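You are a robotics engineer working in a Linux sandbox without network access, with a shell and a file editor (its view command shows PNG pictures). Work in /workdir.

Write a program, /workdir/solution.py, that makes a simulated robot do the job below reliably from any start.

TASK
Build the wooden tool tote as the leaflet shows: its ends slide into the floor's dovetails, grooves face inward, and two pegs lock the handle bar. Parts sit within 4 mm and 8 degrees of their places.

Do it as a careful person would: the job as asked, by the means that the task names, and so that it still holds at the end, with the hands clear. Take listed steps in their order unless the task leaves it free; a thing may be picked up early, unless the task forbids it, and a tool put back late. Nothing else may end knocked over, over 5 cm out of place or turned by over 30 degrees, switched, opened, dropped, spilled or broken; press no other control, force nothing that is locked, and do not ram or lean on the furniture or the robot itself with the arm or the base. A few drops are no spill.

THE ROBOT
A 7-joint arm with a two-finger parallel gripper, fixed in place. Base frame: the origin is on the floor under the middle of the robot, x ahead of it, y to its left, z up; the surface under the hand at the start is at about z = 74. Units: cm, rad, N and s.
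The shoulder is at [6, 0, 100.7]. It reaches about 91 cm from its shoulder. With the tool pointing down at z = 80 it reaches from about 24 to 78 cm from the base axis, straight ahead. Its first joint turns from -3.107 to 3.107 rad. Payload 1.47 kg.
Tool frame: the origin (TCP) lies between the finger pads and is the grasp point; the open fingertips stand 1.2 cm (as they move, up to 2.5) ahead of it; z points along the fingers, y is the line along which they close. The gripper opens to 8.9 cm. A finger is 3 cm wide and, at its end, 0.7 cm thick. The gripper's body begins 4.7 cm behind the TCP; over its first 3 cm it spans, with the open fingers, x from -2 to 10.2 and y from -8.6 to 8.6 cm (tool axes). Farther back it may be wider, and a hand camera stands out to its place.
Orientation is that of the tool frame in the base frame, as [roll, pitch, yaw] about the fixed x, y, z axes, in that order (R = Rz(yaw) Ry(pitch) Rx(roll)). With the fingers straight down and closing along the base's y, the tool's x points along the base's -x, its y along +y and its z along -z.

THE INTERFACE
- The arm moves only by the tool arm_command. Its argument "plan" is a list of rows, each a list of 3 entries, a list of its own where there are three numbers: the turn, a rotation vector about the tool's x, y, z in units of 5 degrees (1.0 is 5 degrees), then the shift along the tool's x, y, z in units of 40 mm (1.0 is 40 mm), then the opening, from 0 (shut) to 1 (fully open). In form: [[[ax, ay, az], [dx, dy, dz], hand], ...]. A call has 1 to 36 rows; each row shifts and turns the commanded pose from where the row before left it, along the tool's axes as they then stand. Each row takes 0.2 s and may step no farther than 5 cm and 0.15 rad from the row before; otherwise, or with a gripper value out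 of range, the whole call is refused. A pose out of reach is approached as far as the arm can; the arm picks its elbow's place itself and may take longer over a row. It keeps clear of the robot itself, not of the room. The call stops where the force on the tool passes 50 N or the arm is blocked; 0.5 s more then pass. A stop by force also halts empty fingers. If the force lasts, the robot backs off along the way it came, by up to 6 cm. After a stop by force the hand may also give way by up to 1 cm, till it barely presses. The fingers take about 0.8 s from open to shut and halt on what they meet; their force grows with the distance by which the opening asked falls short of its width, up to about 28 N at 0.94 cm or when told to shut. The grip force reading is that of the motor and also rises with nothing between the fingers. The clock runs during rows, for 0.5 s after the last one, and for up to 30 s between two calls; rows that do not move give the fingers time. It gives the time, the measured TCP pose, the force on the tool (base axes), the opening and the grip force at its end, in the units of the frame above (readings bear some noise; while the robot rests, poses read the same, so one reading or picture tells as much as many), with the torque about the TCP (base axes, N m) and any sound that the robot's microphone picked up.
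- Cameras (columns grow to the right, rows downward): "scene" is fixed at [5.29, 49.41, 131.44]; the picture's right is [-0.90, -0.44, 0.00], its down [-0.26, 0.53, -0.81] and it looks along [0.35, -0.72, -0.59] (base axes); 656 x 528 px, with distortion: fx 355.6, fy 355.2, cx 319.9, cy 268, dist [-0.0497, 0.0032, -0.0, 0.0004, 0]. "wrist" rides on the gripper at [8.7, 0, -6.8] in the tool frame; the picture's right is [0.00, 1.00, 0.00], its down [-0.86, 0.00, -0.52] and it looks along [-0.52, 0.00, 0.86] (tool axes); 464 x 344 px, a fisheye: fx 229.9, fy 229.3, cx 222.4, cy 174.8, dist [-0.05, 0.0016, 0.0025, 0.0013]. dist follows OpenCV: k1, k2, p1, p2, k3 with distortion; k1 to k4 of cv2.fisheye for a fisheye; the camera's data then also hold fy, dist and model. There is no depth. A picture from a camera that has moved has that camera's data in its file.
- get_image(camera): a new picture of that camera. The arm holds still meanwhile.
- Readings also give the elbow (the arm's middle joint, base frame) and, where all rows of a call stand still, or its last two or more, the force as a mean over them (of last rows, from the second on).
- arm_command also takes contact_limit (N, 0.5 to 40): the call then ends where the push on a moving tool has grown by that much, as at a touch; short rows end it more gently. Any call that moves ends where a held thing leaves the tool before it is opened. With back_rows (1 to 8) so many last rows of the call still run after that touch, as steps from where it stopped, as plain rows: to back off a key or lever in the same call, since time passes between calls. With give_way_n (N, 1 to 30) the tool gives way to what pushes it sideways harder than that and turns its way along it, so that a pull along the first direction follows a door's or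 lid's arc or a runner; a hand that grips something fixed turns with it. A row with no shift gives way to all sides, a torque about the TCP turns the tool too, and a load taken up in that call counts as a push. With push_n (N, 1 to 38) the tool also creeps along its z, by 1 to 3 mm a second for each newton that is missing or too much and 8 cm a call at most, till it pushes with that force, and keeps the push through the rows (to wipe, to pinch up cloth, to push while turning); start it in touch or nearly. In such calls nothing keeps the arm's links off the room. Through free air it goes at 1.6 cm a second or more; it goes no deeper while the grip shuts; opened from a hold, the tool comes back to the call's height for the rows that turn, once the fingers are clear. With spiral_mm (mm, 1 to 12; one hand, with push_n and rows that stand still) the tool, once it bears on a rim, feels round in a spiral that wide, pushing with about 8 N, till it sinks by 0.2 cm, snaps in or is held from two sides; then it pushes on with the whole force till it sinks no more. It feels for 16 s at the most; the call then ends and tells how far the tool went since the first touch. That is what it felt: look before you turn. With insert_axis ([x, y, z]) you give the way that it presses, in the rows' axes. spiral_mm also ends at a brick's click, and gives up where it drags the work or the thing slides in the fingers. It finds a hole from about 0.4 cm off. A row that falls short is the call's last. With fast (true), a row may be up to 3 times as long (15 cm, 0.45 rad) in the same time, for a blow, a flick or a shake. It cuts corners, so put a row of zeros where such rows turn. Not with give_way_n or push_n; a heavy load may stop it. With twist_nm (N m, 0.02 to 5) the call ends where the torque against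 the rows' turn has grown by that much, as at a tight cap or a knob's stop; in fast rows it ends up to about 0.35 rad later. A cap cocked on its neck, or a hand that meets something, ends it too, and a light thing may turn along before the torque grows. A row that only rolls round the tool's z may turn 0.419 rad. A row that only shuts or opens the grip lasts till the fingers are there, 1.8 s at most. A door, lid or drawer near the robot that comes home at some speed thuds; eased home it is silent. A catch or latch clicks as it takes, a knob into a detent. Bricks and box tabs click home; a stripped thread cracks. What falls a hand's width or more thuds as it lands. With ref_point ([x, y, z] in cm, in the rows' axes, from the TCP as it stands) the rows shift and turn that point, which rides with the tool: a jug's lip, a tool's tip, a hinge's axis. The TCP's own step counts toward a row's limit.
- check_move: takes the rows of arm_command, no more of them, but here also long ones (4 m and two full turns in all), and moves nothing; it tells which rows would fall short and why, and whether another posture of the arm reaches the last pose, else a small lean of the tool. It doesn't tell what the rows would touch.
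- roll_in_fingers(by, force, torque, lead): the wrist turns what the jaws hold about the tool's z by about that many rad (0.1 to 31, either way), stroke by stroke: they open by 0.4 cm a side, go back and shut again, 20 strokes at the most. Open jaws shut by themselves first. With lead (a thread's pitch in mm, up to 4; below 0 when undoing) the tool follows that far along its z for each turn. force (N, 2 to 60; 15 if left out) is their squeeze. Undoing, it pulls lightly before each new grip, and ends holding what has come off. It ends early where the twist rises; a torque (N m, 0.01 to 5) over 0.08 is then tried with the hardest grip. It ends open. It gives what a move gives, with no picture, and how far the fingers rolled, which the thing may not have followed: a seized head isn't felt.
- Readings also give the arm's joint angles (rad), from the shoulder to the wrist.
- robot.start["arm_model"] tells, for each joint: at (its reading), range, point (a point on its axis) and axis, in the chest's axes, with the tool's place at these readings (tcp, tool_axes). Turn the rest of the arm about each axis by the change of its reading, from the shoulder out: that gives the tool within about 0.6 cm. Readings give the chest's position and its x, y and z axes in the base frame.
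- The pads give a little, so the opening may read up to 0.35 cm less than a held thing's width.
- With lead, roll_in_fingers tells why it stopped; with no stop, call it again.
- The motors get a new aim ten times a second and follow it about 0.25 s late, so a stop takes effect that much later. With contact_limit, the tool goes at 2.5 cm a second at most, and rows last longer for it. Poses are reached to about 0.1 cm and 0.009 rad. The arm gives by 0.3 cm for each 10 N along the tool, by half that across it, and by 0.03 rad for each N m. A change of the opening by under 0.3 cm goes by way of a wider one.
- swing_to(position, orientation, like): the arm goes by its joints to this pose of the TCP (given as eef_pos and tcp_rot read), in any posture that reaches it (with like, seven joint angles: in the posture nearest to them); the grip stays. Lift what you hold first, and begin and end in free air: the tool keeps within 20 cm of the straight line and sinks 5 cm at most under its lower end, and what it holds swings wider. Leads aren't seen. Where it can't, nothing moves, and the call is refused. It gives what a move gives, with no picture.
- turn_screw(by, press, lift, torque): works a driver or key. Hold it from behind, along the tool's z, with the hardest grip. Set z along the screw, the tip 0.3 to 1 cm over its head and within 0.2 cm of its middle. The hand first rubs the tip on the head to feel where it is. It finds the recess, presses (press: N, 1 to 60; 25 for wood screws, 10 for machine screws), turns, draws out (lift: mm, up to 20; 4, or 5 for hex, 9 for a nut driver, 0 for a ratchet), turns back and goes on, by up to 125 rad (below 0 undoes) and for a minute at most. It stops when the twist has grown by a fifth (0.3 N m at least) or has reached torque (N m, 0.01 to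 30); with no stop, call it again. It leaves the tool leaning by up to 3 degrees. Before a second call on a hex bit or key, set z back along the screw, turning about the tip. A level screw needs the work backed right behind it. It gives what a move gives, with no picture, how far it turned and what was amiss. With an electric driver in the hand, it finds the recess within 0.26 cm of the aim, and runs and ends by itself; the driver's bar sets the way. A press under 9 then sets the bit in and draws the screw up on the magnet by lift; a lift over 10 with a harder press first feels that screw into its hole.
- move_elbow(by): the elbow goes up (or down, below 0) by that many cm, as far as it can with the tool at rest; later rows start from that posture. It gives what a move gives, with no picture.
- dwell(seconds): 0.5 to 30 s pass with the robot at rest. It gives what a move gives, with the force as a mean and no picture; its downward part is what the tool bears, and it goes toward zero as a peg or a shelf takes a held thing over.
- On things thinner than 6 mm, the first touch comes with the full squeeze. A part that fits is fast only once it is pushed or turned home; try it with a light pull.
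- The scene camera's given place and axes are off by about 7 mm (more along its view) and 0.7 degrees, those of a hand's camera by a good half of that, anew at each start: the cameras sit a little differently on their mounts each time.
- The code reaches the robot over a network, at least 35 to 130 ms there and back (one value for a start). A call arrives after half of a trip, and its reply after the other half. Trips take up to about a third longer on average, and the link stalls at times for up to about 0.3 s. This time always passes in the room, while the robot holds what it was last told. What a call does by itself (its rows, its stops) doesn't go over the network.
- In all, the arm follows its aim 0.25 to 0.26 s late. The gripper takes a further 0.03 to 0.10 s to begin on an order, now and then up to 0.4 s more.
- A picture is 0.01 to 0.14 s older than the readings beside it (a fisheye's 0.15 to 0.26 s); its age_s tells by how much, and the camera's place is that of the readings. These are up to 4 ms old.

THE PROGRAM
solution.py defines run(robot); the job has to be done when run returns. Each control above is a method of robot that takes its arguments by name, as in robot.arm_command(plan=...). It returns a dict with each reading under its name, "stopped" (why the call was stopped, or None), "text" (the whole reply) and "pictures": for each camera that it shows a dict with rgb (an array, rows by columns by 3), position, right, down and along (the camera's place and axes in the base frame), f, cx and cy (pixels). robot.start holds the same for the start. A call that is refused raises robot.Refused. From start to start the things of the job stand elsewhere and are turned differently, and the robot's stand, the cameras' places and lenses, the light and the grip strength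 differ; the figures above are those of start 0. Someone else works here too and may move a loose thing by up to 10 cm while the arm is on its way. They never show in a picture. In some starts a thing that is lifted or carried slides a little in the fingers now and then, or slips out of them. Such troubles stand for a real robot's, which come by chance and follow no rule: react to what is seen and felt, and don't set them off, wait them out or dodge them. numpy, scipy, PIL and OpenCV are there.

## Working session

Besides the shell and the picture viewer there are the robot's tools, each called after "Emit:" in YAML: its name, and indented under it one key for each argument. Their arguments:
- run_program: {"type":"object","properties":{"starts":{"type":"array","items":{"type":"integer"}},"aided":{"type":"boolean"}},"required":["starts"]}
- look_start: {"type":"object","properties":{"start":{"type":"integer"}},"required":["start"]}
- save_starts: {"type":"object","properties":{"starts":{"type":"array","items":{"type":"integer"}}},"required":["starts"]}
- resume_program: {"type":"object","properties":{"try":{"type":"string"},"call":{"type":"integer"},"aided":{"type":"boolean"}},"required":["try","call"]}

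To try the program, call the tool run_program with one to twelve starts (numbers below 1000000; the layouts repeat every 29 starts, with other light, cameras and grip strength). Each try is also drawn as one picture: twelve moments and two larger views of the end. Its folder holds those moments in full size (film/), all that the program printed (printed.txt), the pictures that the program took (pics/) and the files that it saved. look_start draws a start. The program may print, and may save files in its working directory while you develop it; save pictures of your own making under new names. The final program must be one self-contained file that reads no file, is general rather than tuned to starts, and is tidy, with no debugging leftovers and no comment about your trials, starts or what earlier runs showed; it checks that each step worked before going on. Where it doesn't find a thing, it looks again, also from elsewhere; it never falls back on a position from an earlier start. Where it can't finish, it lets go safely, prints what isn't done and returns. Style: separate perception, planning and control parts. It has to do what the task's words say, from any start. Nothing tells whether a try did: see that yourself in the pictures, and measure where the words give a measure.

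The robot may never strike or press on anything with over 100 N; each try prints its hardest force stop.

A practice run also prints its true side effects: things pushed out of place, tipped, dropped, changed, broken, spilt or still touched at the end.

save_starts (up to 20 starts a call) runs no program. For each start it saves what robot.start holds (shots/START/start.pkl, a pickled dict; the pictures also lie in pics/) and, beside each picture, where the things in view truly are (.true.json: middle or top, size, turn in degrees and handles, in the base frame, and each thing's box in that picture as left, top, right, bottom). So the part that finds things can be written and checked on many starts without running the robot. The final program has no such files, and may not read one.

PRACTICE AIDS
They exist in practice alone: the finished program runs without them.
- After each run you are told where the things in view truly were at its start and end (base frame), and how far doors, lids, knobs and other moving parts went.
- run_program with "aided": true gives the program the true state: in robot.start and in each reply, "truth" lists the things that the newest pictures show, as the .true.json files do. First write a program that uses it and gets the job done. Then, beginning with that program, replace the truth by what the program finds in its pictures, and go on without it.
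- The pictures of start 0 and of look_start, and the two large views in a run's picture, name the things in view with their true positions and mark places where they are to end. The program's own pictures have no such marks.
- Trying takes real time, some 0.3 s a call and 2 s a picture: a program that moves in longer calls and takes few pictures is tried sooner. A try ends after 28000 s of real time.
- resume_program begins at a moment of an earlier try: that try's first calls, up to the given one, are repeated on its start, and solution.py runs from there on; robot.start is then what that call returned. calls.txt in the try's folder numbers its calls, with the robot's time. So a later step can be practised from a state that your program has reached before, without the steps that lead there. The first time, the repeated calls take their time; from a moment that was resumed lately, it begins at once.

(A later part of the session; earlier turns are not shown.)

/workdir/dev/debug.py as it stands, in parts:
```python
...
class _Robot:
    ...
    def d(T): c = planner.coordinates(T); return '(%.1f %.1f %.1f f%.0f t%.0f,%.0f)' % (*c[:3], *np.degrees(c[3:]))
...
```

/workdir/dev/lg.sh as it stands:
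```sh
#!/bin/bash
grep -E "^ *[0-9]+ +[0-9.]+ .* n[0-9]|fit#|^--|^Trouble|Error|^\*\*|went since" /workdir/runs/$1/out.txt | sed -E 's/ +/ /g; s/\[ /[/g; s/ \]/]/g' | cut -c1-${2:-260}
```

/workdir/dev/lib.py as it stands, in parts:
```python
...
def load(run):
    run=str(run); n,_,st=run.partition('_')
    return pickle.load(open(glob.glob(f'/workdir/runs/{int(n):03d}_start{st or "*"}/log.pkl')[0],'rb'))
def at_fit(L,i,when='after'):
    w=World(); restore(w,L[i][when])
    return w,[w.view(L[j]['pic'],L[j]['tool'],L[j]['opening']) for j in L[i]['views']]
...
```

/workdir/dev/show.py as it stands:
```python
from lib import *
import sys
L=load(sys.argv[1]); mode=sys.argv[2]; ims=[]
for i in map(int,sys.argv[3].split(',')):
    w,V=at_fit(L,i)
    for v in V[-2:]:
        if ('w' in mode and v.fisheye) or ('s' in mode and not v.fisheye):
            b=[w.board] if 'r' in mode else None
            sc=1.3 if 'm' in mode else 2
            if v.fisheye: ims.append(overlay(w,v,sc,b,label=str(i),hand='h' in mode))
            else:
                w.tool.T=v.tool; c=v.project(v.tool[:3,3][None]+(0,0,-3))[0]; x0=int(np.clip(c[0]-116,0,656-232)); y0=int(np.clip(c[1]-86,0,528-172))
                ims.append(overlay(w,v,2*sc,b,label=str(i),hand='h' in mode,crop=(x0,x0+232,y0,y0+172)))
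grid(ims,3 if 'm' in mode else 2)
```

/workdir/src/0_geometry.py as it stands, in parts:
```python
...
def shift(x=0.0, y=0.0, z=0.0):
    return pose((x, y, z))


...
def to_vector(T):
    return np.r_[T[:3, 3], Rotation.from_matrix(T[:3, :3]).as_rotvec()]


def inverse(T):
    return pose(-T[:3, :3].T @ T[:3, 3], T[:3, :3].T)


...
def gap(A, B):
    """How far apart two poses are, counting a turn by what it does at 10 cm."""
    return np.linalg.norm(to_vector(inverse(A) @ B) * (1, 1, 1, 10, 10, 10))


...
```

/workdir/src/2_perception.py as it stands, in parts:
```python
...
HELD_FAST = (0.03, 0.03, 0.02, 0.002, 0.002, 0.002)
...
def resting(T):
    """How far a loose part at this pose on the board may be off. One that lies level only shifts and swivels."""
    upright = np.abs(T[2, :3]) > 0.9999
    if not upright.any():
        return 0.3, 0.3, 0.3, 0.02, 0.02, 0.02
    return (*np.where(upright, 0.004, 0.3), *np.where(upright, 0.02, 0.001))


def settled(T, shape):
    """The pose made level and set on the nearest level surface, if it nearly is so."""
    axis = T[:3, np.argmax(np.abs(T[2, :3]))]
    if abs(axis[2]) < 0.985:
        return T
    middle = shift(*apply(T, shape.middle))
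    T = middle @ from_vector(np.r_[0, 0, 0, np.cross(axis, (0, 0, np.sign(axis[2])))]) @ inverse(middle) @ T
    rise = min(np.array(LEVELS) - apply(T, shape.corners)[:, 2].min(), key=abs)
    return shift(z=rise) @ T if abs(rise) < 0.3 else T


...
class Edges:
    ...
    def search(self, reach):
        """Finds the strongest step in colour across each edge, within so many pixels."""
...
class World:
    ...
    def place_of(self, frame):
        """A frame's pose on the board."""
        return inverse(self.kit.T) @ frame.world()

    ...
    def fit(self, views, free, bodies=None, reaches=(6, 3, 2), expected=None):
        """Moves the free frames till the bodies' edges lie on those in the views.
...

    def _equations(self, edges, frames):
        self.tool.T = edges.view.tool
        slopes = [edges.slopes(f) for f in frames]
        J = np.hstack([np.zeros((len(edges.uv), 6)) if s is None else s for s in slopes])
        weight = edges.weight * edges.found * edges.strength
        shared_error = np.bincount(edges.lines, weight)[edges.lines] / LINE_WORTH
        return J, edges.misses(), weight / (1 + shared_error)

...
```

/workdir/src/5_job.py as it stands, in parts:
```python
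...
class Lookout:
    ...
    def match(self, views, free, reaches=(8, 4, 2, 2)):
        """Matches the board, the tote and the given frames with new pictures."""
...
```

```bash
cd /workdir && dev/lg.sh 019_start20 240 | sed -n '/choose third divider/,/choose first peg/p' | sed -n '/inspect.*third divider \[-*0\.[0-9]* -*0\.[0-9]* -*0/,$p' | tail -n +10 | head -75
```

```text
 fit#118 inspect kit[0.00 0.05 0.03 | 0 -0 0] third divider [0.14 0.23 -0.00 | -0 -0 -3] s0.83 b38 floor s0.83 fit s0.93
** choose first end exact entered w1.2 (11.6 0.2 12.5 f90 t0,0) -> (11.5 0.0 12.6 f90 t-0,0) checks 1 0.1s
187 419.1 hover<pick n10 at [11.64 0.16 19.71] e[0.06 -0.06 0.17 | -1 -1 -3] F [0.8 -0.2 0.5] M [0.01 -0.02 0.01] w 2.47 
 fit#120 inspect kit[0.01 -0.03 -0.04 | 0 -0 1] first end [0.03 0.15 0.02 | -0 1 3] s0.88 b51 floor s0.83 fit s0.88
189 423.8 pick<advance n19 at [11.55 0.2 12.53] e[0.02 0.03 -0.00 | 1 -1 -5] F [1.3 0.6 -0.3] M [-0. -0.04 0.01] w 2.47 co=5 
190 425.0 set_opening<grip n1 at [11.55 0.2 12.53] e[0.02 0.03 -0.00 | 1 -1 -5] F [0.5 -0.5 -0.1] M [0.02 0.02 0.02] w 1.19 
 fit#123 check_hold kit[0.02 -0.01 -0.01 | -0 -0 -1] grip[-0.03 0.00 0.01 | -1 -1 0] first end [0.03 0.16 0.02 | -1 0 1] s0.92 b98 floor s0.93 fit s0.87
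193 426.6 fit_end<join n2 at [11.49 0.22 12.53] e[-0.00 -0.00 -0.06 | -0 -3 -1] F [2.2 1.1 2.7] M [-0.06 -0.06 -0.04] w 1.19 co=4 
194 428.0 feel_to<ease_home n4 at [11.49 0.18 12.55] e[-0.01 0.12 -0.04 | -0 -0 -1] F [0.6 1.8 3.4] M [-0.03 -0.01 -0.01] w 1.19 co=8 
195 429.1 ease_home<fit_end n3 at [11.44 -0.01 12.54] e[-0.06 0.05 -0.05 | -0 -0 -1] F [-0.1 1.5 2.9] M [-0.01 0.01 -0.03] w 1.19 co=8 
196 431.7 let_go<join n9 at [11.41 -0.1 19.51] e[-0.08 -0.04 -0.08 | -0 2 -1] F [-0.1 -0.4 -0.5] M [0.01 0.01 0.01] w 2.44 
 fit#127 inspect kit[0.00 0.00 -0.01 | 0 -0 0] first end [0.00 -0.02 -0.00 | 0 1 2] s0.90 b81 floor s0.94 fit s0.91
** choose second end exact entered w1.2 (-11.5 0.2 12.5 f90 t0,0) -> (-11.5 -0.0 12.6 f90 t-0,-0) checks 1 0.1s
200 435.2 hover<pick n9 at [-11.4 0.29 19.53] e[0.04 0.09 0.01 | 2 -2 1] F [0.2 -0.1 0.4] M [0.01 0.04 -0.02] w 2.44 
 fit#129 inspect kit[-0.05 -0.00 0.01 | 0 0 -1] second end [-0.03 0.15 0.01 | -1 5 -1] s0.87 b48 floor s0.79 fit s0.94
202 440.0 pick<advance n19 at [-11.45 0.16 12.46] e[0.01 -0.04 -0.07 | -3 5 4] F [0.2 -0.2 0.4] M [0.01 -0.02 -0.02] w 2.44 co=5 
203 441.2 set_opening<grip n1 at [-11.44 0.17 12.48] e[0.03 -0.03 -0.05 | -3 3 4] F [0.6 1. 0.4] M [0.01 -0.01 -0.02] w 1.19 
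 fit#132 check_hold kit[0.01 -0.01 0.00 | -0 -0 -0] grip[0.04 0.00 -0.04 | -2 3 1] second end [-0.03 0.16 0.01 | -1 7 4] s0.88 b67 floor s0.89 fit s0.94
206 443.5 fit_end<join n2 at [-11.5 0.14 12.56] e[0.01 -0.02 0.01 | 3 -1 2] F [-1.5 -0.2 0.2] M [-0.04 0.06 0.03] w 1.19 co=4 
207 444.9 feel_to<ease_home n4 at [-11.49 -0.01 12.61] e[0.02 -0.02 0.06 | 3 -1 2] F [-0.7 -0.4 -0.9] M [-0. 0. -0.04] w 1.19 co=8 
208 448.2 let_go<join n9 at [-11.62 -0.02 19.6] e[-0.11 -0.03 0.05 | 3 -1 2] F [1. 0.3 -0.5] M [0. -0.03 -0.01] w 2.59 
 fit#136 inspect kit[-0.02 0.02 -0.01 | 0 -0 1] second end [0.02 0.08 -0.00 | 2 1 -1] s0.88 b49 floor s0.83 fit s0.93
** choose handle bar exact w2.0 (2.6 11.8 4.1 f-0 t-0,-0) -> (14.5 -0.0 14.8 f-0 t0,-0) checks 1 1.0s
212 454.3 hover<pick n19 at [2.51 11.69 7.27] e[-0.04 -0.16 0.15 | 1 -1 2] F [-0.9 0.1 0.3] M [0.02 0.01 0.01] w 3.25 
 fit#138 inspect kit[0.02 0.00 0.04 | 0 0 -0] handle bar [-0.07 0.05 -0.00 | -0 -0 -2] s0.87 b96 floor s0.92 fit s0.88
214 457.4 pick<advance n11 at [2.97 11.78 4.03] e[0.04 -0.04 -0.09 | 1 -1 -0] F [-0.1 0.4 0.5] M [0.01 -0.02 -0.] w 3.25 co=5 
215 458.6 set_opening<grip n1 at [2.99 11.79 4.05] e[0.06 -0.03 -0.07 | 2 -1 -0] F [0.4 -0.4 0.6] M [0.01 0.08 0.] w 2.00 
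216 461.0 carry<advance n5 at [3.01 11.79 5.23] e[0.08 -0.03 -0.14 | -3 3 -0] F [0.1 0.4 -1.3] M [-0.03 -0.03 0.02] w 2.00 co=8 
217 468.7 carry<advance n36 at [32.3 -0.11 14.65] e[0.05 -0.01 -0.12 | -3 5 2] F [0.1 0.3 -0.7] M [0.01 -0.02 0.01] w 2.00 
218 469.5 carry<advance n1 at [32.3 -0.11 14.63] e[0.05 -0.01 -0.08 | -3 5 2] F [0.4 0.2 -1.2] M [-0.04 -0.05 0.] w 2.00 
219 471.6 enter_window<fit_bar n8 at [31.28 -0.12 14.52] e[0.01 0.08 -0.18 | -3 5 4] F [0.3 -0.6 -0.5] M [0.01 -0.03 -0.] w 2.00 co=6 
 fit#141 check_hold kit[0.05 0.01 -0.01 | 0 0 1] grip[-0.06 0.00 -0.06 | -0 -2 1] first end [0.02 -0.06 0.01 | 1 -3 2] s0.96 b51 second end [0.04 0.07 -0.00 | 2 1 -1] s0.95 b40 handle bar [28.17 -0.16 -0.01 | -3 6 -1] s0.76 b45 floor s0.88 
** leans [np.float64(-0.01), np.float64(-0.05)]
222 474.7 feel_to<enter_window n9 at [30.31 -0.26 14.76] e[-0.04 -0.10 0.05 | -1 2 -6] F [0.1 0.8 -0.8] M [0.01 -0.06 0.03] w 2.00 co=4 
223 482.4 wiggle<enter_window n36 at [29.47 -0.17 14.71] e[0.02 -0.02 0.00 | -1 -2 -6] F [0.1 -0.7 0.1] M [0.01 -0.04 0.02] w 2.00 co=6 
 fit#145 check_hold kit[-0.01 -0.01 -0.01 | 0 0 0] grip[-0.06 0.00 -0.06 | -0 -2 1] first end [0.04 -0.06 0.01 | 1 -2 1] s0.94 b48 second end [0.04 0.07 -0.00 | 2 1 -0] s0.95 b41 handle bar [26.43 -0.14 0.15 | -0 -2 -10] s0.76 b48 floor s0.
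** leans [np.float64(0.02), np.float64(-0.05)]
226 489.3 fit_bar<join n28 at [15.52 -0.12 14.68] e[-0.04 -0.05 -0.03 | 1 -3 -0] F [-0. 0.4 -1.6] M [-0.03 0. -0.01] w 2.00 co=6 
227 494.7 wiggle<fit_bar n24 at [14.54 -0.09 14.67] e[-0.01 -0.03 -0.04 | -1 -2 -0] F [-0.9 0.1 -0.3] M [-0.01 -0.05 -0.01] w 2.00 co=6 
 fit#149 check_hold kit[-0.00 0.01 -0.02 | 0 0 -0] grip[-0.06 0.00 -0.06 | -0 -2 2] first end [0.03 -0.07 0.01 | 0 0 1] s0.91 b95 second end [0.05 0.06 -0.00 | 2 0 -0] s0.95 b41 handle bar [11.50 -0.10 0.12 | -0 -2 -3] s0.75 b37 floor s0.92
** leans [np.float64(0.03), np.float64(-0.05)]
230 496.4 feel_to<ease_home n2 at [14.52 -0.07 14.63] e[-0.02 -0.00 -0.00 | 1 -2 -0] F [0.5 -0.6 -0.] M [-0. 0.01 -0.01] w 2.00 co=8 
231 498.6 let_go<join n7 at [14.48 -0.03 18.64] e[-0.07 0.04 0.01 | 1 -2 -0] F [-0.2 -1.1 0.1] M [-0. 0.06 -0.01] w 3.33 
 fit#153 inspect kit[-0.01 0.00 0.01 | -0 -0 -0] handle bar [11.35 0.04 -0.00 | 1 -1 -3] s0.32 b-164 floor s0.89 fit s0.94 LOW handle bar 0.32 -164
Trouble with the handle bar: it is not where it should be.
235 505.8 hover<look_from n29 at [22.39 -1.97 22.99] e[0.07 -0.02 -0.01 | 5 -1 -2] F [-0.3 -0.1 -0.8] M [-0.03 -0.01 -0.01] w 3.33 
238 508.8 hover<look_from n11 at [11.38 -6.92 22.96] e[0.06 0.02 -0.04 | -4 2 0] F [0.3 0.3 0.1] M [0. -0.03 0.01] w 3.33 
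241 511.7 hover<look_from n11 at [0.22 -2.03 22.91] e[-0.10 -0.09 -0.09 | -0 -2 5] F [-0.1 0.8 1.] M [0.01 0.01 -0.04] w 3.33 
 fit#157 take_stock kit[-0.06 0.00 -0.00 | 0 -0 0] floor s0.85 fit s0.85
** search#158 handle bar True mid [9.481 -0.034 12.433] up [0.219 0.01 0.976] head -0 s0.97 b297 11s
** choose handle bar exact entered w2.0 (1.4 -0.0 12.0 f180 t-1,13) -> (-8.0 0.0 14.2 f180 t-0,0) checks 1 0.3s
244 532.3 hover<pick n30 at [1.43 -0.11 16.03] e[0.04 -0.04 0.06 | -1 -1 0] F [-0.1 -0.1 0.1] M [0.01 0.01 0.02] w 3.33 
 fit#160 inspect kit[0.02 -0.01 -0.00 | 0 0 -2] handle bar [9.48 -0.04 -0.29 | 11 -217 0] s0.86 b78 floor s0.88 fit s0.89
246 535.8 pick<advance n13 at [1.3 -0.04 12.06] e[-0.08 0.01 0.08 | -2 -5 0] F [0.3 -0.6 -0.8] M [-0.01 -0.02 -0.01] w 3.33 co=5 
247 536.9 set_opening<grip n1 at [1.32 -0.04 12.08] e[-0.07 0.01 0.10 | 5 -1 3] F [0.8 1.2 1.] M [0.01 -0.05 0.04] w 2.01 
248 540.7 enter_window<fit_bar n16 at [-2.97 0.11 14.36] e[-0.13 0.10 0.08 | 1 -2 -3] F [-0.1 -0.8 -2.6] M [-0.03 0.11 0.02] w 2.01 co=6 
 fit#163 check_hold kit[0.01 0.00 -0.02 | -0 -0 2] grip[-0.06 0.02 0.11 | -0 1 1] first end [0.02 -0.05 0.02 | 0 -3 1] s0.86 b15 second end [0.03 0.06 -0.01 | 1 -2 1] s0.84 b49 handle bar [5.11 0.06 0.27 | 0 -3 -7] s0.81 b59 floor s0.90 fit
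** leans [np.float64(-0.03), np.float64(-0.01)]
251 544.1 feel_to<enter_window n9 at [-3.91 -0.1 14.32] e[-0.13 -0.11 0.04 | -0 -3 1] F [0.1 0.1 -0.7] M [0.03 0.01 0.04] w 2.01 co=4 
252 551.9 wiggle<enter_window n36 at [-4.76 0.01 14.24] e[-0.08 -0.00 -0.04 | 1 1 1] F [-0.1 -0.4 -0.2] M [0.01 0.07 0.01] w 2.01 co=6 
 fit#167 check_hold kit[0.01 -0.01 0.01 | 0 -0 -0] grip[-0.05 0.01 0.12 | -0 0 1] first end [0.03 -0.06 0.02 | 0 -0 0] s0.93 b36 second end [-0.02 0.02 -0.00 | 0 1 1] s0.91 b124 handle bar [3.29 0.01 0.08 | 0 1 -2] s0.84 b55 floor s0.89 fit
** leans [np.float64(0.03), np.float64(0.01)]
255 560.6 wiggle<fit_bar n36 at [-6.5 -0.09 14.24] e[0.12 -0.08 -0.10 | 1 1 -0] F [1. 0.1 -1.6] M [0.02 0.09 0.03] w 2.01 co=6 
256 568.3 wiggle<fit_bar n36 at [-7.88 -0.01 14.31] e[0.18 -0.01 0.02 | 1 1 -0] F [0.1 0.3 -0.6] M [-0. 0.08 -0.02] w 2.01 co=6 
 fit#171 check_hold kit[0.02 -0.03 0.01 | 0 -0 0] grip[-0.07 0.00 0.12 | -0 -0 2] first end [0.05 -0.09 0.02 | 0 -1 -0] s0.94 b42 second end [-0.01 0.00 -0.00 | -1 0 1] s0.90 b115 handle bar [0.17 -0.01 0.15 | 0 1 -2] s0.79 b44 floor s0.87 
** leans [np.float64(0.03), np.float64(0.01)]
259 570.4 feel_to<ease_home n3 at [-8.03 -0.07 14.22] e[0.04 -0.08 0.01 | 1 1 0] F [-0. 0.6 -0.6] M [0.03 0.04 0.02] w 2.01 co=8 
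260 572.6 let_go<join n7 at [-8.04 -0.08 18.23] e[0.04 -0.08 0.02 | 1 1 0] F [0.5 -0.1 -0.5] M [0.01 0.01 -0.] w 3.31 
 fit#175 inspect kit[-0.02 0.01 -0.02 | 0 -0 -0] handle bar [0.05 -0.11 -0.00 | 1 -3 -3] s0.89 b86 floor s0.76 fit s0.93
** choose first peg exact w1.2 (25.0 6.0 6.5 f90 t0,-0) -> (12.8 -0.1 18.1 f90 t-0,0) checks 1 0.3s
```

```bash
cd /workdir/dev && python3 show.py 019_start20 wsm 141,149,153 && echo ok
```

```text
Traceback (most recent call last):
  File "/workdir/dev/show.py", line 3, in <module>
    L=load(sys.argv[1]); mode=sys.argv[2]; ims=[]
  File "/workdir/dev/lib.py", line 32, in load
    return pickle.load(open(glob.glob(f'/workdir/runs/{int(n):03d}_start{st or "*"}/log.pkl')[0],'rb'))
                            ~~~~~~~~~~~~~~~~~~~~~~~~~~~~~~~~~~~~~~~~~~~~~~~~~~~~~~~~~~~~~~~~~^^^
IndexError: list index out of range
```

View /workdir/dev/sheet.png

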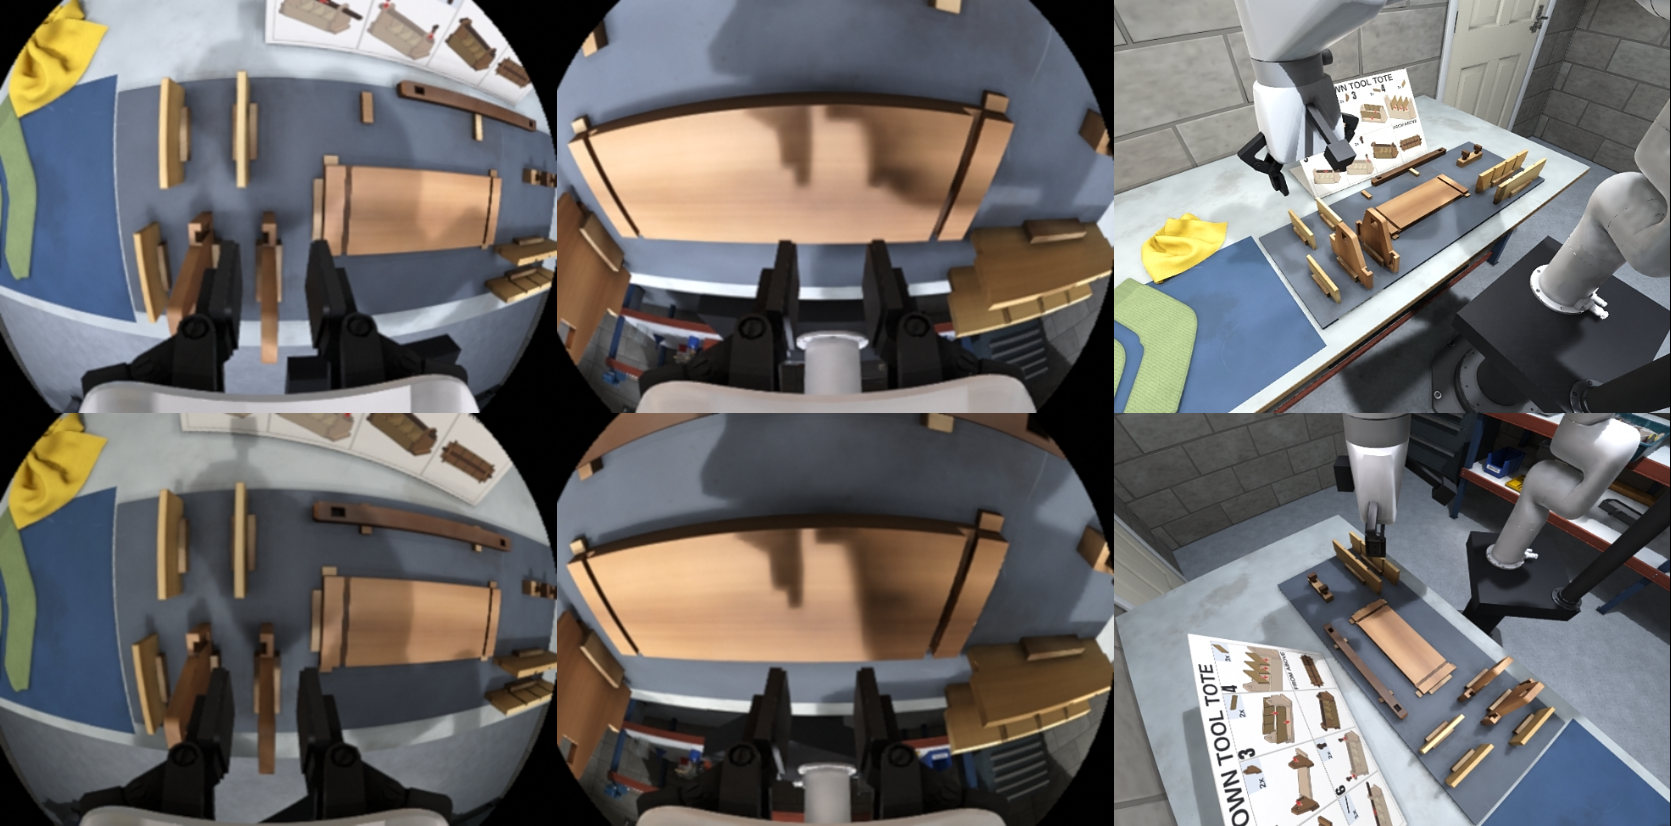

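```bash
cd /workdir/dev && cat lib.py && python3 show.py 19_20 wsm 141,149,153 && echo ok
```

```text
import glob,pickle,time,json
exec(''.join(open(f).read() for f in sorted(glob.glob('/workdir/src/[0-9]*.py'))))
from geo import sheet
np.set_printoptions(linewidth=200,suppress=True,precision=3)
def tool_of(d): return pose(d['eef_pos'],Rotation.from_euler('xyz',d['tcp_rot']).as_matrix())
def overlay(w,view,sc=2,bodies=None,label='',hand=False,crop=None):
    im=cv2.resize(view.rgb[...,::-1].astype(np.uint8),None,fx=sc,fy=sc,interpolation=cv2.INTER_CUBIC)
    for e in w.edges(view,bodies or w.bodies(),2):
        good=e.found&(abs(e.misses())<1)
        for p,g in zip(e.uv,good):
            cv2.circle(im,tuple(int(round(c)) for c in (p+.5)*sc-.5),1 if sc>1.6 else 0,(0,255,0) if g else (0,0,255),-1)
    if hand:
        s=view.hand
        for p in view.project(apply(view.tool,s.points)): cv2.circle(im,tuple(int(round(c)) for c in (p+.5)*sc-.5),0,(255,255,0),-1)
    if crop: im=im[int(crop[2]*sc):int(crop[3]*sc),int(crop[0]*sc):int(crop[1]*sc)].copy()
    cv2.putText(im,label,(10,25),0,.7,(255,0,255),2)
    return im
def truth_kit(s):
    for t in json.load(open(f'/workdir/shots/{s}/pics/000_scene.true.json'))['things']:
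        if t['name']=='tote end' and t['yaw']<0:
            T=shift(*t['centre'][:2],75.2)@turn('z',t['yaw']); return T@shift(20,7)
def restore(w,st):
    fr=dict(kit=w.kit,grip=w.grip,wc=w.wrist_camera,floor=w.floor,tool=w.tool,**w.parts)
    if 'sc' in st['fr']:
        w.scene_camera=w.scene_camera or Camera(pose()); fr['sc']=w.scene_camera
    for k,(T,p,sp) in st['fr'].items():
        fr[k].T=T.copy(); fr[k].parent=fr.get(p)
        if k in('wc','sc'): fr[k].spread=sp
    w.missing={w.parts[m] for m in st['missing']}
def load(run):
    run=str(run); n,_,st=run.partition('_')
    return pickle.load(open(glob.glob(f'/workdir/runs/{int(n):03d}_start{st or "*"}/log.pkl')[0],'rb'))
def at_fit(L,i,when='after'):
    w=World(); restore(w,L[i][when])
    return w,[w.view(L[j]['pic'],L[j]['tool'],L[j]['opening']) for j in L[i]['views']]
def grid(ims,n,out='/workdir/dev/sheet.png'):
    H=max(i.shape[0] for i in ims); W=max(i.shape[1] for i in ims)
    ims=[cv2.copyMakeBorder(i,0,H-i.shape[0],0,W-i.shape[1],0) for i in ims]
    while len(ims)%n: ims.append(0*ims[0])
    cv2.imwrite(out,np.vstack([np.hstack(ims[k:k+n]) for k in range(0,len(ims),n)]))
ok
```

View /workdir/dev/sheet.png

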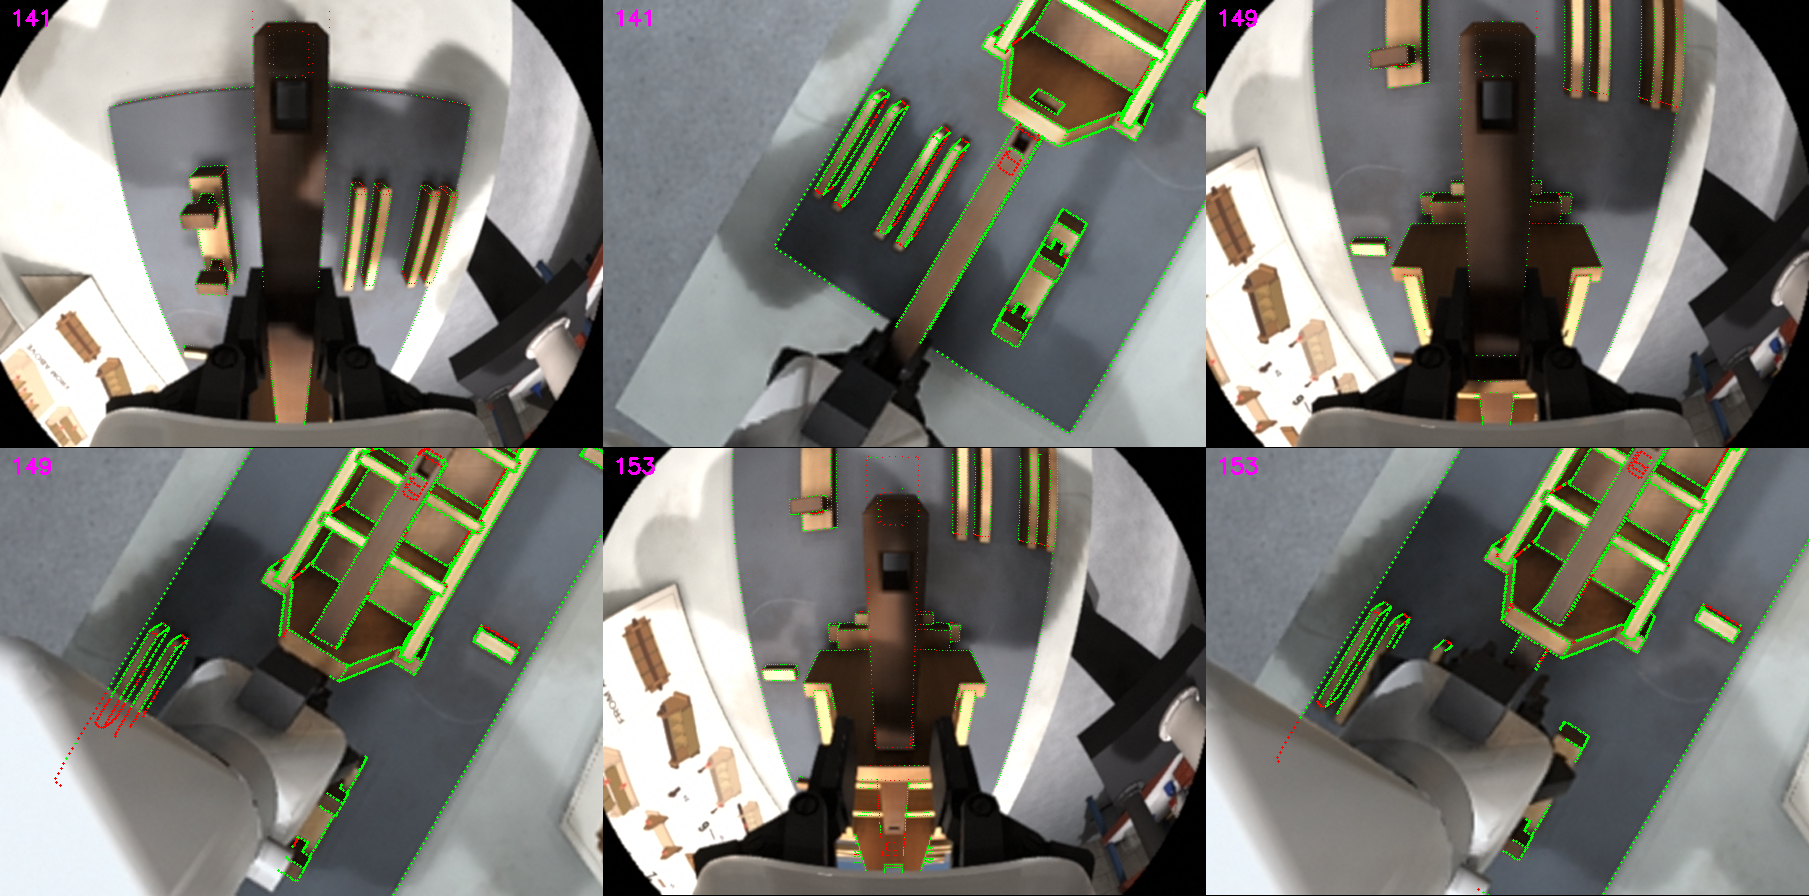

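```bash
cd /workdir && ls runs | tr '\n' ' ' && grep -il "left the\|slip\|leaves\|no longer" runs/*/out.txt runs/*/printed.txt runs/*/calls.txt 2>/dev/null; grep -ih "left the\|slip\|no longer\|thud" runs/*/out.txt runs/*/printed.txt runs/*/calls.txt 2>/dev/null | cut -c1-260 | head -20
```

```text
002_start1 004_start0 005_start0 006_start0 007_start0 008_start0 009_start0 010_start0 011_start0 012_start1 012_start2 012_start4 013_start0 013_start3 013_start5 014_start6 014_start7 015_start6 016_start8 016_start9 017_start8 017_start9 018_start12 018_start16 018_start2 018_start4 019_start16 019_start19 019_start20 019_start4 runs/012_start2/out.txt
runs/012_start4/out.txt
runs/014_start7/out.txt
runs/012_start2/printed.txt
runs/012_start4/printed.txt
runs/014_start7/printed.txt
127 283.6 carry<fit_bar          n30 at [ 8.05 11.63 14.78] e[-23.12  11.68  -0.09 |   0   -2    3] F [ 1.8 -0.6  0.2] M [0.03 0.16 0.05] w 0.00  stopped in row 8: the held thing left the tool {'stopped in row 8': 'the held thing left the tool; the commanded p
    raise Slipped("it slipped out of the fingers")
<run_path>.Slipped: it slipped out of the fingers
 56 127.4 carry<fit_side         n30 at [19.84  7.23 16.15] e[ 21.78   1.57   1.27 |   4    6   10] F [-2.9 -0.4  0.2] M [-0.02 -0.22 -0.01] w 0.00  stopped in row 13: the held thing left the tool {'heard': 'thud', 'stopped in row 13': 'the held thing left the
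    raise Slipped("it slipped out of the fingers")
<run_path>.Slipped: it slipped out of the fingers
 56 123.4 carry<fit_side         n28 at [ 1.68  6.84 14.5 ] e[  3.67   1.23  -0.23 |  -7   -9    4] F [-1.1  0.2  0.1] M [ 0.01 -0.11  0.01] w 0.01  stopped in row 19: the held thing left the tool  
    raise Slipped("it slipped out of the fingers")
<run_path>.Slipped: it slipped out of the fingers
<run_path>.Slipped: it slipped out of the fingers
<run_path>.Slipped: it slipped out of the fingers
<run_path>.Slipped: it slipped out of the fingers
```

```bash
cd /workdir && cat dev/t_mock.py && sed -n 1,12p runs/019_start20/calls.txt | cut -c1-200; ls runs/019_start20 runs/019_start20/film | head -40; du -sh runs; df -h . | tail -1
```

```text
from lib import *
import sys
d=pickle.load(open('/workdir/shots/5/start.pkl','rb'))
class Mock:
    Refused=KeyError
    def __init__(s): s.start=d; s.T=tool_of(d); s.w=8.9; s.t=0; s.n=0; s.width=1; s.hook=lambda s,kw:None
    def r(s,stop=None): s.n+=1; return dict(eef_pos=s.T[:3,3],tcp_rot=Rotation.from_matrix(s.T[:3,:3]).as_euler('xyz'),width=s.w,stopped=stop,text='every row is in reach',pictures={'wrist':d['pictures']['wrist'],'scene':d['pictures']['scene']})
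    def arm_command(s,plan,**kw):
        assert 1<=len(plan)<=36
        stop=s.hook(s,kw)
        if stop=='stop': return s.r('touch')
        for a,b,h in plan:
            assert np.linalg.norm(a)*np.radians(5)<=.15 and np.linalg.norm(b)*4<=5
            s.T=s.T@from_vector(np.r_[np.array(b)*4,np.array(a)*np.radians(5)]); s.w=h*8.92 if h>0 else s.width; s.t+=.2
        s.t+=.5; return s.r()
    def check_move(s,plan): assert len(plan)<=36; return s.r()
    def dwell(s,seconds): s.t+=seconds; return s.r()
    def get_image(s,camera): s.t+=.2; return s.r()
    def swing_to(s,position,orientation,like): s.T=pose(position,Rotation.from_euler('xyz',orientation).as_matrix()); return s.r()
def builder():
    R=Mock(); B=Builder(R)
    World.fit=lambda self,*a,**k: collections.defaultdict(lambda:Support(.9,50))
    World.learn_spread=lambda *a:None; World.guess_kit=lambda s,v:(.8,truth_kit(5))
    g=B.arm.grip
    def grip(w): R.width=w; return g(w)
    B.arm.grip=grip
    ch=B.choose
    def choose(planner,joints,exact_only,entered=False):
        t=time.time(); m=ch(planner,joints,exact_only,entered)
        def dd(T): c = planner.coordinates(T); return '(%.1f %.1f %.1f f%.0f t%.0f,%.0f)' % (*c[:3], *np.degrees(c[3:]))
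        print('%.0f'%R.t,planner.part.name,'exact' if exact_only else 'stow','entered' if entered else '', m and 'w%.1f %s -> %s' % (m.width, dd(planner.place @ m.naming @ m.grip), dd(m.joint.goal @ m.grip)),'%.1fs'%(time.time()-t)); return m
    B.choose=choose
    return R,B
if __name__=='__main__':
    R,B=builder(); B.build(); print(R.t,R.n)
1 1.0 s arm_command
2 4.7 s swing_to
3 6.1 s arm_command
4 6.2 s get_image
5 8.8 s arm_command
6 8.8 s get_image
7 12.3 s arm_command
8 12.3 s get_image
9 14.9 s arm_command
10 14.9 s get_image
11 18.8 s arm_command
12 18.8 s get_image
runs/019_start20:
calls.txt
film
film.png
log.pkl
out.txt
pics
printed.txt
solution.py

runs/019_start20/film:
00_0s.png
01_75s.png
02_119s.png
03_179s.png
04_234s.png
05_336s.png
06_404s.png
07_441s.png
08_495s.png
09_552s.png
10_609s.png
11_680s.png
1.5G	runs
/dev/vda        252G  2.9G   79G   4% /
```

```bash
cd /workdir && python3 - <<'E'
import re,glob
for f in sorted(glob.glob('runs/01[789]_*/out.txt')):
    L=open(f).read().split('\n'); out=[]
    for i,l in enumerate(L):
        if l.strip().startswith('slid'):
            v=[float(x) for x in re.findall(r'-?\d+\.?\d*',l)]
            m=re.search(r'fit#(\d+).*?((?:first|second|third|handle) \w+) \[[^\]]*\] s([\d.]+) b(-?\d+) (?:(?:first|second) peg|floor)',L[i-1])
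            if max(abs(v[0]),abs(v[2]))>0.25 or abs(v[4])>15 or (m and float(m[3])<0.75): out.append('%s %s %s | x%.2f z%.2f r%.0f s%.2f'%(m and m[1],m and m[2],m and m[3],v[0],v[2],v[4],v[6]))
    print(f[5:-8],*out,sep='\n    ')
E
```

```text
017_start8
    25 first end 0.93 | x0.09 z0.18 r-17 s0.90
    91 third divider 0.65 | x-0.04 z0.17 r-53 s0.91
    119 handle bar 0.95 | x-0.24 z-0.13 r-18 s0.88
    149 first peg 0.64 | x0.28 z-0.02 r-48 s0.86
    158 second peg 0.67 | x0.03 z-0.08 r-39 s0.73
017_start9
    82 second divider 0.85 | x-0.01 z-0.12 r33 s0.84
018_start12
    91 second divider 0.76 | x0.73 z-0.54 r-53 s0.77
    152 first peg 0.76 | x-0.16 z0.26 r-41 s0.72
    161 second peg 0.76 | x-0.04 z0.17 r-41 s0.89
018_start16
    26 first end 0.95 | x0.12 z0.11 r-27 s0.89
    61 second side 0.60 | x-0.03 z0.43 r48 s0.92
    65 second side 0.92 | x-0.03 z0.43 r48 s0.92
    92 third divider 0.81 | x0.02 z0.05 r-35 s0.89
018_start2
    25 first end 0.91 | x0.08 z0.18 r-16 s0.95
    73 first divider 0.93 | x0.05 z-0.26 r-17 s0.94
    143 first peg 0.69 | x-0.01 z0.12 r-32 s0.83
    152 second peg 0.58 | x0.06 z-0.03 r-40 s0.79
018_start4
    25 first end 0.91 | x0.03 z0.22 r-33 s0.91
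    82 second divider 0.62 | x-0.05 z-0.01 r-12 s0.87
    91 third divider 0.67 | x-0.03 z0.25 r-40 s0.89
    139 first peg 0.67 | x-0.12 z0.06 r-41 s0.80
    148 second peg 0.54 | x0.23 z-0.19 r-41 s0.88
    156 second peg 0.69 | x0.09 z-0.12 r-23 s0.75
    164 second peg 0.61 | x0.21 z-0.09 r-13 s0.70
    172 second peg 0.69 | x0.26 z-0.36 r-44 s0.52
    180 second peg 0.74 | x0.07 z-0.15 r-24 s0.70
    188 second peg 0.70 | x0.08 z-0.11 r-23 s0.72
    196 second peg 0.70 | x0.20 z-0.02 r112 s0.46
    204 second peg 0.63 | x0.19 z-0.19 r-34 s0.92
019_start16
    26 first end 0.92 | x0.09 z0.17 r-16 s0.94
    48 first side 0.48 | x-0.01 z0.80 r23 s0.89
    52 first side 0.93 | x-0.02 z0.81 r24 s0.93
    83 second divider 0.69 | x0.00 z0.19 r-6 s0.90
    135 first peg 0.63 | x0.04 z0.04 r-24 s0.74
    144 second peg 0.70 | x0.20 z-0.15 r-47 s0.74
019_start19
    26 first end 0.89 | x-0.01 z0.35 r-29 s0.84
    37 second end 0.87 | x0.16 z0.08 r-34 s0.90
    153 first peg 0.57 | x-0.15 z0.17 r-39 s0.69
    162 second peg 0.59 | x-0.21 z0.19 r-22 s0.66
019_start20
    26 handle bar 0.47 | x-0.19 z0.14 r-5 s0.49
    34 first end 0.91 | x0.12 z0.07 r-17 s0.90
    45 second end 0.97 | x0.18 z0.07 r-50 s0.89
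    83 second side 0.71 | x-0.12 z0.15 r-5 s0.85
    145 handle bar 0.76 | x-0.22 z0.35 r46 s0.67
    180 first peg 0.59 | x-0.11 z0.08 r-32 s0.71
    189 second peg 0.60 | x-0.03 z-0.11 r154 s0.70
    197 second peg 0.66 | x-0.06 z0.39 r-21 s0.80
019_start4
    36 second end 0.95 | x0.07 z0.32 r-21 s0.93
    47 first side 0.55 | x-0.15 z0.62 r55 s0.94
    51 first side 0.94 | x-0.00 z0.39 r31 s0.80
    121 handle bar 0.89 | x0.07 z0.08 r-18 s0.86
    134 first peg 0.73 | x-0.09 z0.18 r-32 s0.73
    143 second peg 0.89 | x-0.20 z0.20 r-32 s0.82
```

```bash
cd /workdir && python3 - <<'E'
import re
p='src/2_perception.py'; s=open(p).read()
s=s.replace('''    def _equations(self, edges, frames):''','''    def refit(self, views, frame, part, uncertainty, offsets):
        """Matches a part's edges anew from several offsets of a frame, and keeps the best match."""
        start, matches = frame.T, []
        for offset in offsets:
            frame.T = start @ offset
            support = self.fit(views, {frame: uncertainty}, [part], (8, 4, 2, 2))[part]
            matches.append((support.balance - 3 * min(gap(start, frame.T), 2), support, frame.T))
        _, support, frame.T = max(matches, key=lambda match: match[0])
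        return support

    def _equations(self, edges, frames):''')
s=s.replace('''def settled(T, shape):''','''def lengthwise(shape):
    """Offsets along a long part, most of whose edges match wherever it is taken to be along them."""
    return [shift(x) for x in (np.linspace(-10.5, 10.5, 31) if shape.size[0] > 20 else [0])]


def settled(T, shape):''')
open(p,'w').write(s)
E
cd dev && cat > t_len.py <<'E'
from lib import *
import re,sys
for f in sorted(glob.glob('/workdir/runs/01[789]_*/out.txt')):
    run=f.split('/')[3]; L=pickle.load(open(f.replace('out.txt','log.pkl'),'rb')); out=[]
    for l in open(f):
        m=re.search(r'fit#(\d+) inspect kit\[[^\]]*\] (handle bar|\w+ side) ',l) or re.search(r'search#(\d+) (handle bar) True',l)
        if m:
            w,V=at_fit(L,int(m[1])); p=w.parts[m[2]]; T=p.T; t=time.time()
            s0=w.fit(V,{w.grip:HELD_FAST},[p],(2,))[p]
            s=w.refit(V,p,p,resting(w.place_of(p)),lengthwise(p.shape)); d=to_vector(inverse(T)@p.T)
            out.append('%s%s %.2f/%.0f>%.2f/%.0f x%.2f %.1fs'%(m[1],m[2][-4:],*s0,*s,d[0],time.time()-t))
    print(run,*out,sep=' | ',flush=True)
E
python3 t_len.py
```

```text
017_start8 | 44side 0.96/115>0.96/115 x-0.00 0.6s | 55side 0.96/138>0.96/136 x0.00 1.3s | 57side 0.95/112>0.95/115 x0.00 0.6s | 68side 0.95/157>0.95/156 x-0.00 1.3s | 112 bar 0.96/120>0.96/120 x-0.00 0.6s | 127 bar 0.96/154>0.96/155 x-0.02 1.0s | 129 bar 0.88/90>0.88/90 x0.00 0.5s | 144 bar 0.86/104>0.86/100 x-0.01 1.1s
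017_start9 | 44side 0.96/116>0.96/116 x0.00 0.6s | 55side 0.96/151>0.96/149 x0.00 1.2s | 57side 0.97/117>0.97/117 x-0.00 0.6s | 68side 0.97/153>0.98/155 x-0.00 1.3s
018_start12 | 21 bar 0.97/690>0.97/691 x0.01 5.2s | 23 bar 0.88/89>0.88/89 x0.00 0.8s | 29 bar 0.88/91>0.88/92 x-0.00 0.8s | 53side 0.96/111>0.96/112 x0.01 0.7s | 64side 0.96/140>0.96/141 x0.00 1.5s | 66side 0.94/103>0.94/103 x-0.00 0.7s | 77side 0.98/149>0.98/149 x0.00 1.6s | 115 bar 0.98/125>0.98/125 x-0.01 0.7s | 130 bar 0.96/158>0.99/171 x0.12 1.2s | 132 bar 0.86/76>0.86/76 x0.00 0.5s | 147 bar 0.91/133>0.93/139 x0.15 1.2s
018_start16 | 21 bar 0.95/368>0.95/370 x-0.01 3.5s | 45side 0.92/99>0.92/99 x-0.00 0.7s | 56side 0.95/139>0.95/139 x0.01 1.6s | 58side 0.98/122>0.97/121 x-0.00 0.7s | 69side 0.96/158>0.96/158 x0.00 1.7s
018_start2 | 44side 0.95/108>0.96/111 x-0.00 0.7s | 55side 0.88/116>0.89/120 x0.01 1.5s | 57side 0.98/118>0.98/118 x-0.00 0.7s | 68side 0.98/151>0.98/151 x-0.01 1.5s | 106 bar 0.93/134>0.93/134 x0.00 0.9s | 121 bar 0.90/148>0.90/149 x0.15 1.3s | 123 bar 0.87/87>0.87/87 x0.00 0.6s | 138 bar 0.90/134>0.90/130 x0.02 1.1s
018_start4 | 44side 0.95/126>0.95/128 x0.00 0.7s | 55side 0.92/204>0.92/178 x0.01 1.3s | 57side 0.84/81>0.85/88 x-0.00 0.7s | 68side 0.98/199>0.98/199 x0.00 1.4s | 102 bar 0.97/123>0.97/123 x-0.00 0.6s | 117 bar 0.94/114>0.95/119 x0.01 1.0s | 119 bar 0.89/109>0.89/109 x-0.00 0.5s | 134 bar 0.89/101>0.89/100 x-0.00 1.2s
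019_start16 | 21 bar 0.96/383>0.96/382 x0.00 3.0s | 45side 0.84/95>0.84/95 x0.00 0.7s | 56side 0.91/122>0.92/123 x0.02 1.4s | 58side 0.96/116>0.96/116 x-0.00 0.6s | 69side 0.94/147>0.95/157 x0.00 1.4s | 98 bar 0.92/135>0.92/135 x-0.00 0.5s | 113 bar 0.90/145>0.90/145 x-0.00 1.1s | 115 bar 0.83/76>0.84/77 x0.00 0.5s | 130 bar 0.86/114>0.86/112 x-0.00 1.1s
019_start19 | 21 bar 0.96/255>0.96/254 x0.01 2.7s | 45side 0.97/117>0.97/117 x0.00 0.6s | 56side 0.98/161>0.97/160 x0.01 1.2s | 58side 0.97/120>0.97/118 x-0.00 0.6s | 69side 0.98/157>0.98/156 x-0.00 1.3s | 98 bar 0.97/144>0.97/144 x-0.00 0.5s | 113 bar 0.96/174>0.96/174 x-0.00 1.1s | 115 bar 0.84/73>0.84/73 x-0.00 0.6s | 133 bar 0.81/61>0.82/66 x-0.00 0.5s | 148 bar 0.89/122>0.89/123 x0.01 1.1s
019_start20 | 21 bar 0.89/540>0.96/697 x1.58 4.6s | 23 bar 0.64/-8>0.84/71 x1.78 0.7s | 29 bar 0.69/15>0.84/71 x1.62 0.6s | 53side 0.94/108>0.94/108 x0.01 0.7s | 64side 0.91/104>0.92/105 x0.01 1.3s | 66side 0.93/101>0.93/102 x-0.00 0.7s | 80side 0.93/104>0.93/104 x0.00 0.7s | 91side 0.95/130>0.95/130 x-0.01 1.4s | 138 bar 0.87/96>0.89/113 x-1.62 0.7s | 153 bar 0.32/-167>0.50/-54 x10.79 1.1s | 158 bar 0.97/297>0.97/299 x-0.03 1.4s | 160 bar 0.85/77>0.86/79 x-0.00 0.5s | 175 bar 0.87/84>0.88/89 x-0.00 1.0s
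019_start4 | 44side 0.91/174>0.92/178 x0.00 0.9s | 55side 0.73/58>0.71/27 x-0.73 1.4s | 57side 0.95/198>0.95/198 x0.00 0.8s | 68side 0.95/225>0.95/230 x-0.00 1.5s | 97 bar 0.97/123>0.96/122 x0.00 0.6s | 112 bar 0.95/121>0.96/124 x0.02 1.1s | 114 bar 0.87/99>0.87/99 x0.00 0.5s | 129 bar 0.89/103>0.89/102 x-0.01 1.1s
```

```bash
cd /workdir/dev && python3 show.py 19_4 ws 55,134 && cd .. && dev/lg.sh 019_start4 200 | sed -n '/choose first side/,/choose second side/p'
```

```text
** choose first side exact w1.0 (29.0 -6.3 6.7 f-0 t-0,0) -> (2.0 5.6 7.1 f-0 t0,-0) checks 1 0.8s
 55 113.8 hover<pick n18 at [29.06 -6.34 11.64] e[0.02 -0.04 -0.06 | -3 4 1] F [-1.3 0.9 0.6] M [-0.01 0.01 -0.01] w 2.23 
 fit#44 inspect kit[0.04 -0.00 0.01 | -0 0 -1] first side [0.01 0.02 -0.00 | -0 1 -3] s0.95 b133 floor s0.74 fit s0.90
 57 117.6 pick<advance n15 at [29. -6.24 6.76] e[0.01 0.03 0.05 | 1 -0 -1] F [-0.5 -0.5 -0.] M [0.01 0.04 0.02] w 2.23 co=5 
 58 118.6 set_opening<grip n1 at [29. -6.26 6.76] e[0.01 0.01 0.05 | 1 -0 -1] F [-0.1 -0.4 -0.8] M [-0.01 0.03 0.03] w 1.01 
 59 121.4 carry<advance n9 at [29. -6.23 10.21] e[0.00 0.05 0.00 | 1 -2 -1] F [0.1 -1.1 -0.5] M [0.02 -0.01 -0.02] w 1.01 co=8 
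 60 129.2 carry<advance n36 at [1.98 5.65 15.12] e[-0.01 0.01 -0.00 | 1 -1 -2] F [0.4 0.1 -0.9] M [-0.02 -0.02 -0.02] w 1.01 
 61 130.0 carry<advance n1 at [1.98 5.65 15.07] e[-0.01 0.01 0.01 | 1 -1 -2] F [-0.2 0.1 -0.3] M [-0.03 -0.03 0.03] w 1.01 
 fit#47 check_hold kit[-0.08 -0.02 0.00 | 0 0 -0] grip[0.01 0.00 0.06 | 1 -0 2] first side [0.06 0.06 8.00 | 1 0 -4] s0.55 b-31 floor s0.94 fit s0.90 LOW first side 0.55 -31 LOW second side 0.49 -13
 64 133.6 fit_from_above<join n12 at [2.12 5.73 15.47] e[-0.04 0.10 -0.04 | -2 -4 0] F [0.2 0.5 -1.] M [0.01 0. -0.02] w 1.01 co=4 
 65 138.6 slide<fit_from_above n22 at [2.11 5.72 12.84] e[-0.06 0.08 -0.02 | -2 -4 0] F [-0.4 -0.3 -0.5] M [-0.01 0.01 -0.01] w 1.01 co=4.0 
 fit#51 check_hold kit[0.02 0.03 0.00 | -0 0 -0] grip[-0.15 0.01 0.62 | 2 55 1] first side [-0.07 0.04 5.22 | -3 -3 -3] s0.94 b88 floor s0.94 fit s0.91 LOW second side 0.35 -34
 68 140.1 fit_from_above<join n2 at [2.13 5.6 12.67] e[-0.03 -0.05 -0.09 | -1 -4 -0] F [0.3 0. -0.9] M [-0.01 -0.01 -0.02] w 1.01 co=4 
 69 146.5 slide<fit_from_above n29 at [2.09 5.65 7.63] e[-0.07 -0.01 -0.08 | 4 1 -1] F [-0.4 -0.7 -0.5] M [-0.01 0.01 0.02] w 1.01 co=4.0 
 70 148.7 let_go<join n7 at [2.08 5.59 11.61] e[-0.08 -0.05 -0.10 | 4 1 -1] F [-0.6 -0.4 0.2] M [0.03 0. -0.] w 2.31 
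 fit#55 inspect kit[-0.01 -0.01 0.01 | 0 0 -0] first side [-0.06 0.02 -0.00 | 1 -1 -0] s0.90 b81 floor s0.93 fit s0.90 LOW second side 0.38 -30
** choose second side exact w1.0 (25.0 -12.5 6.7 f180 t0,-0) -> (-2.0 -5.6 7.1 f180 t-0,-0) checks 1 0.3s
```

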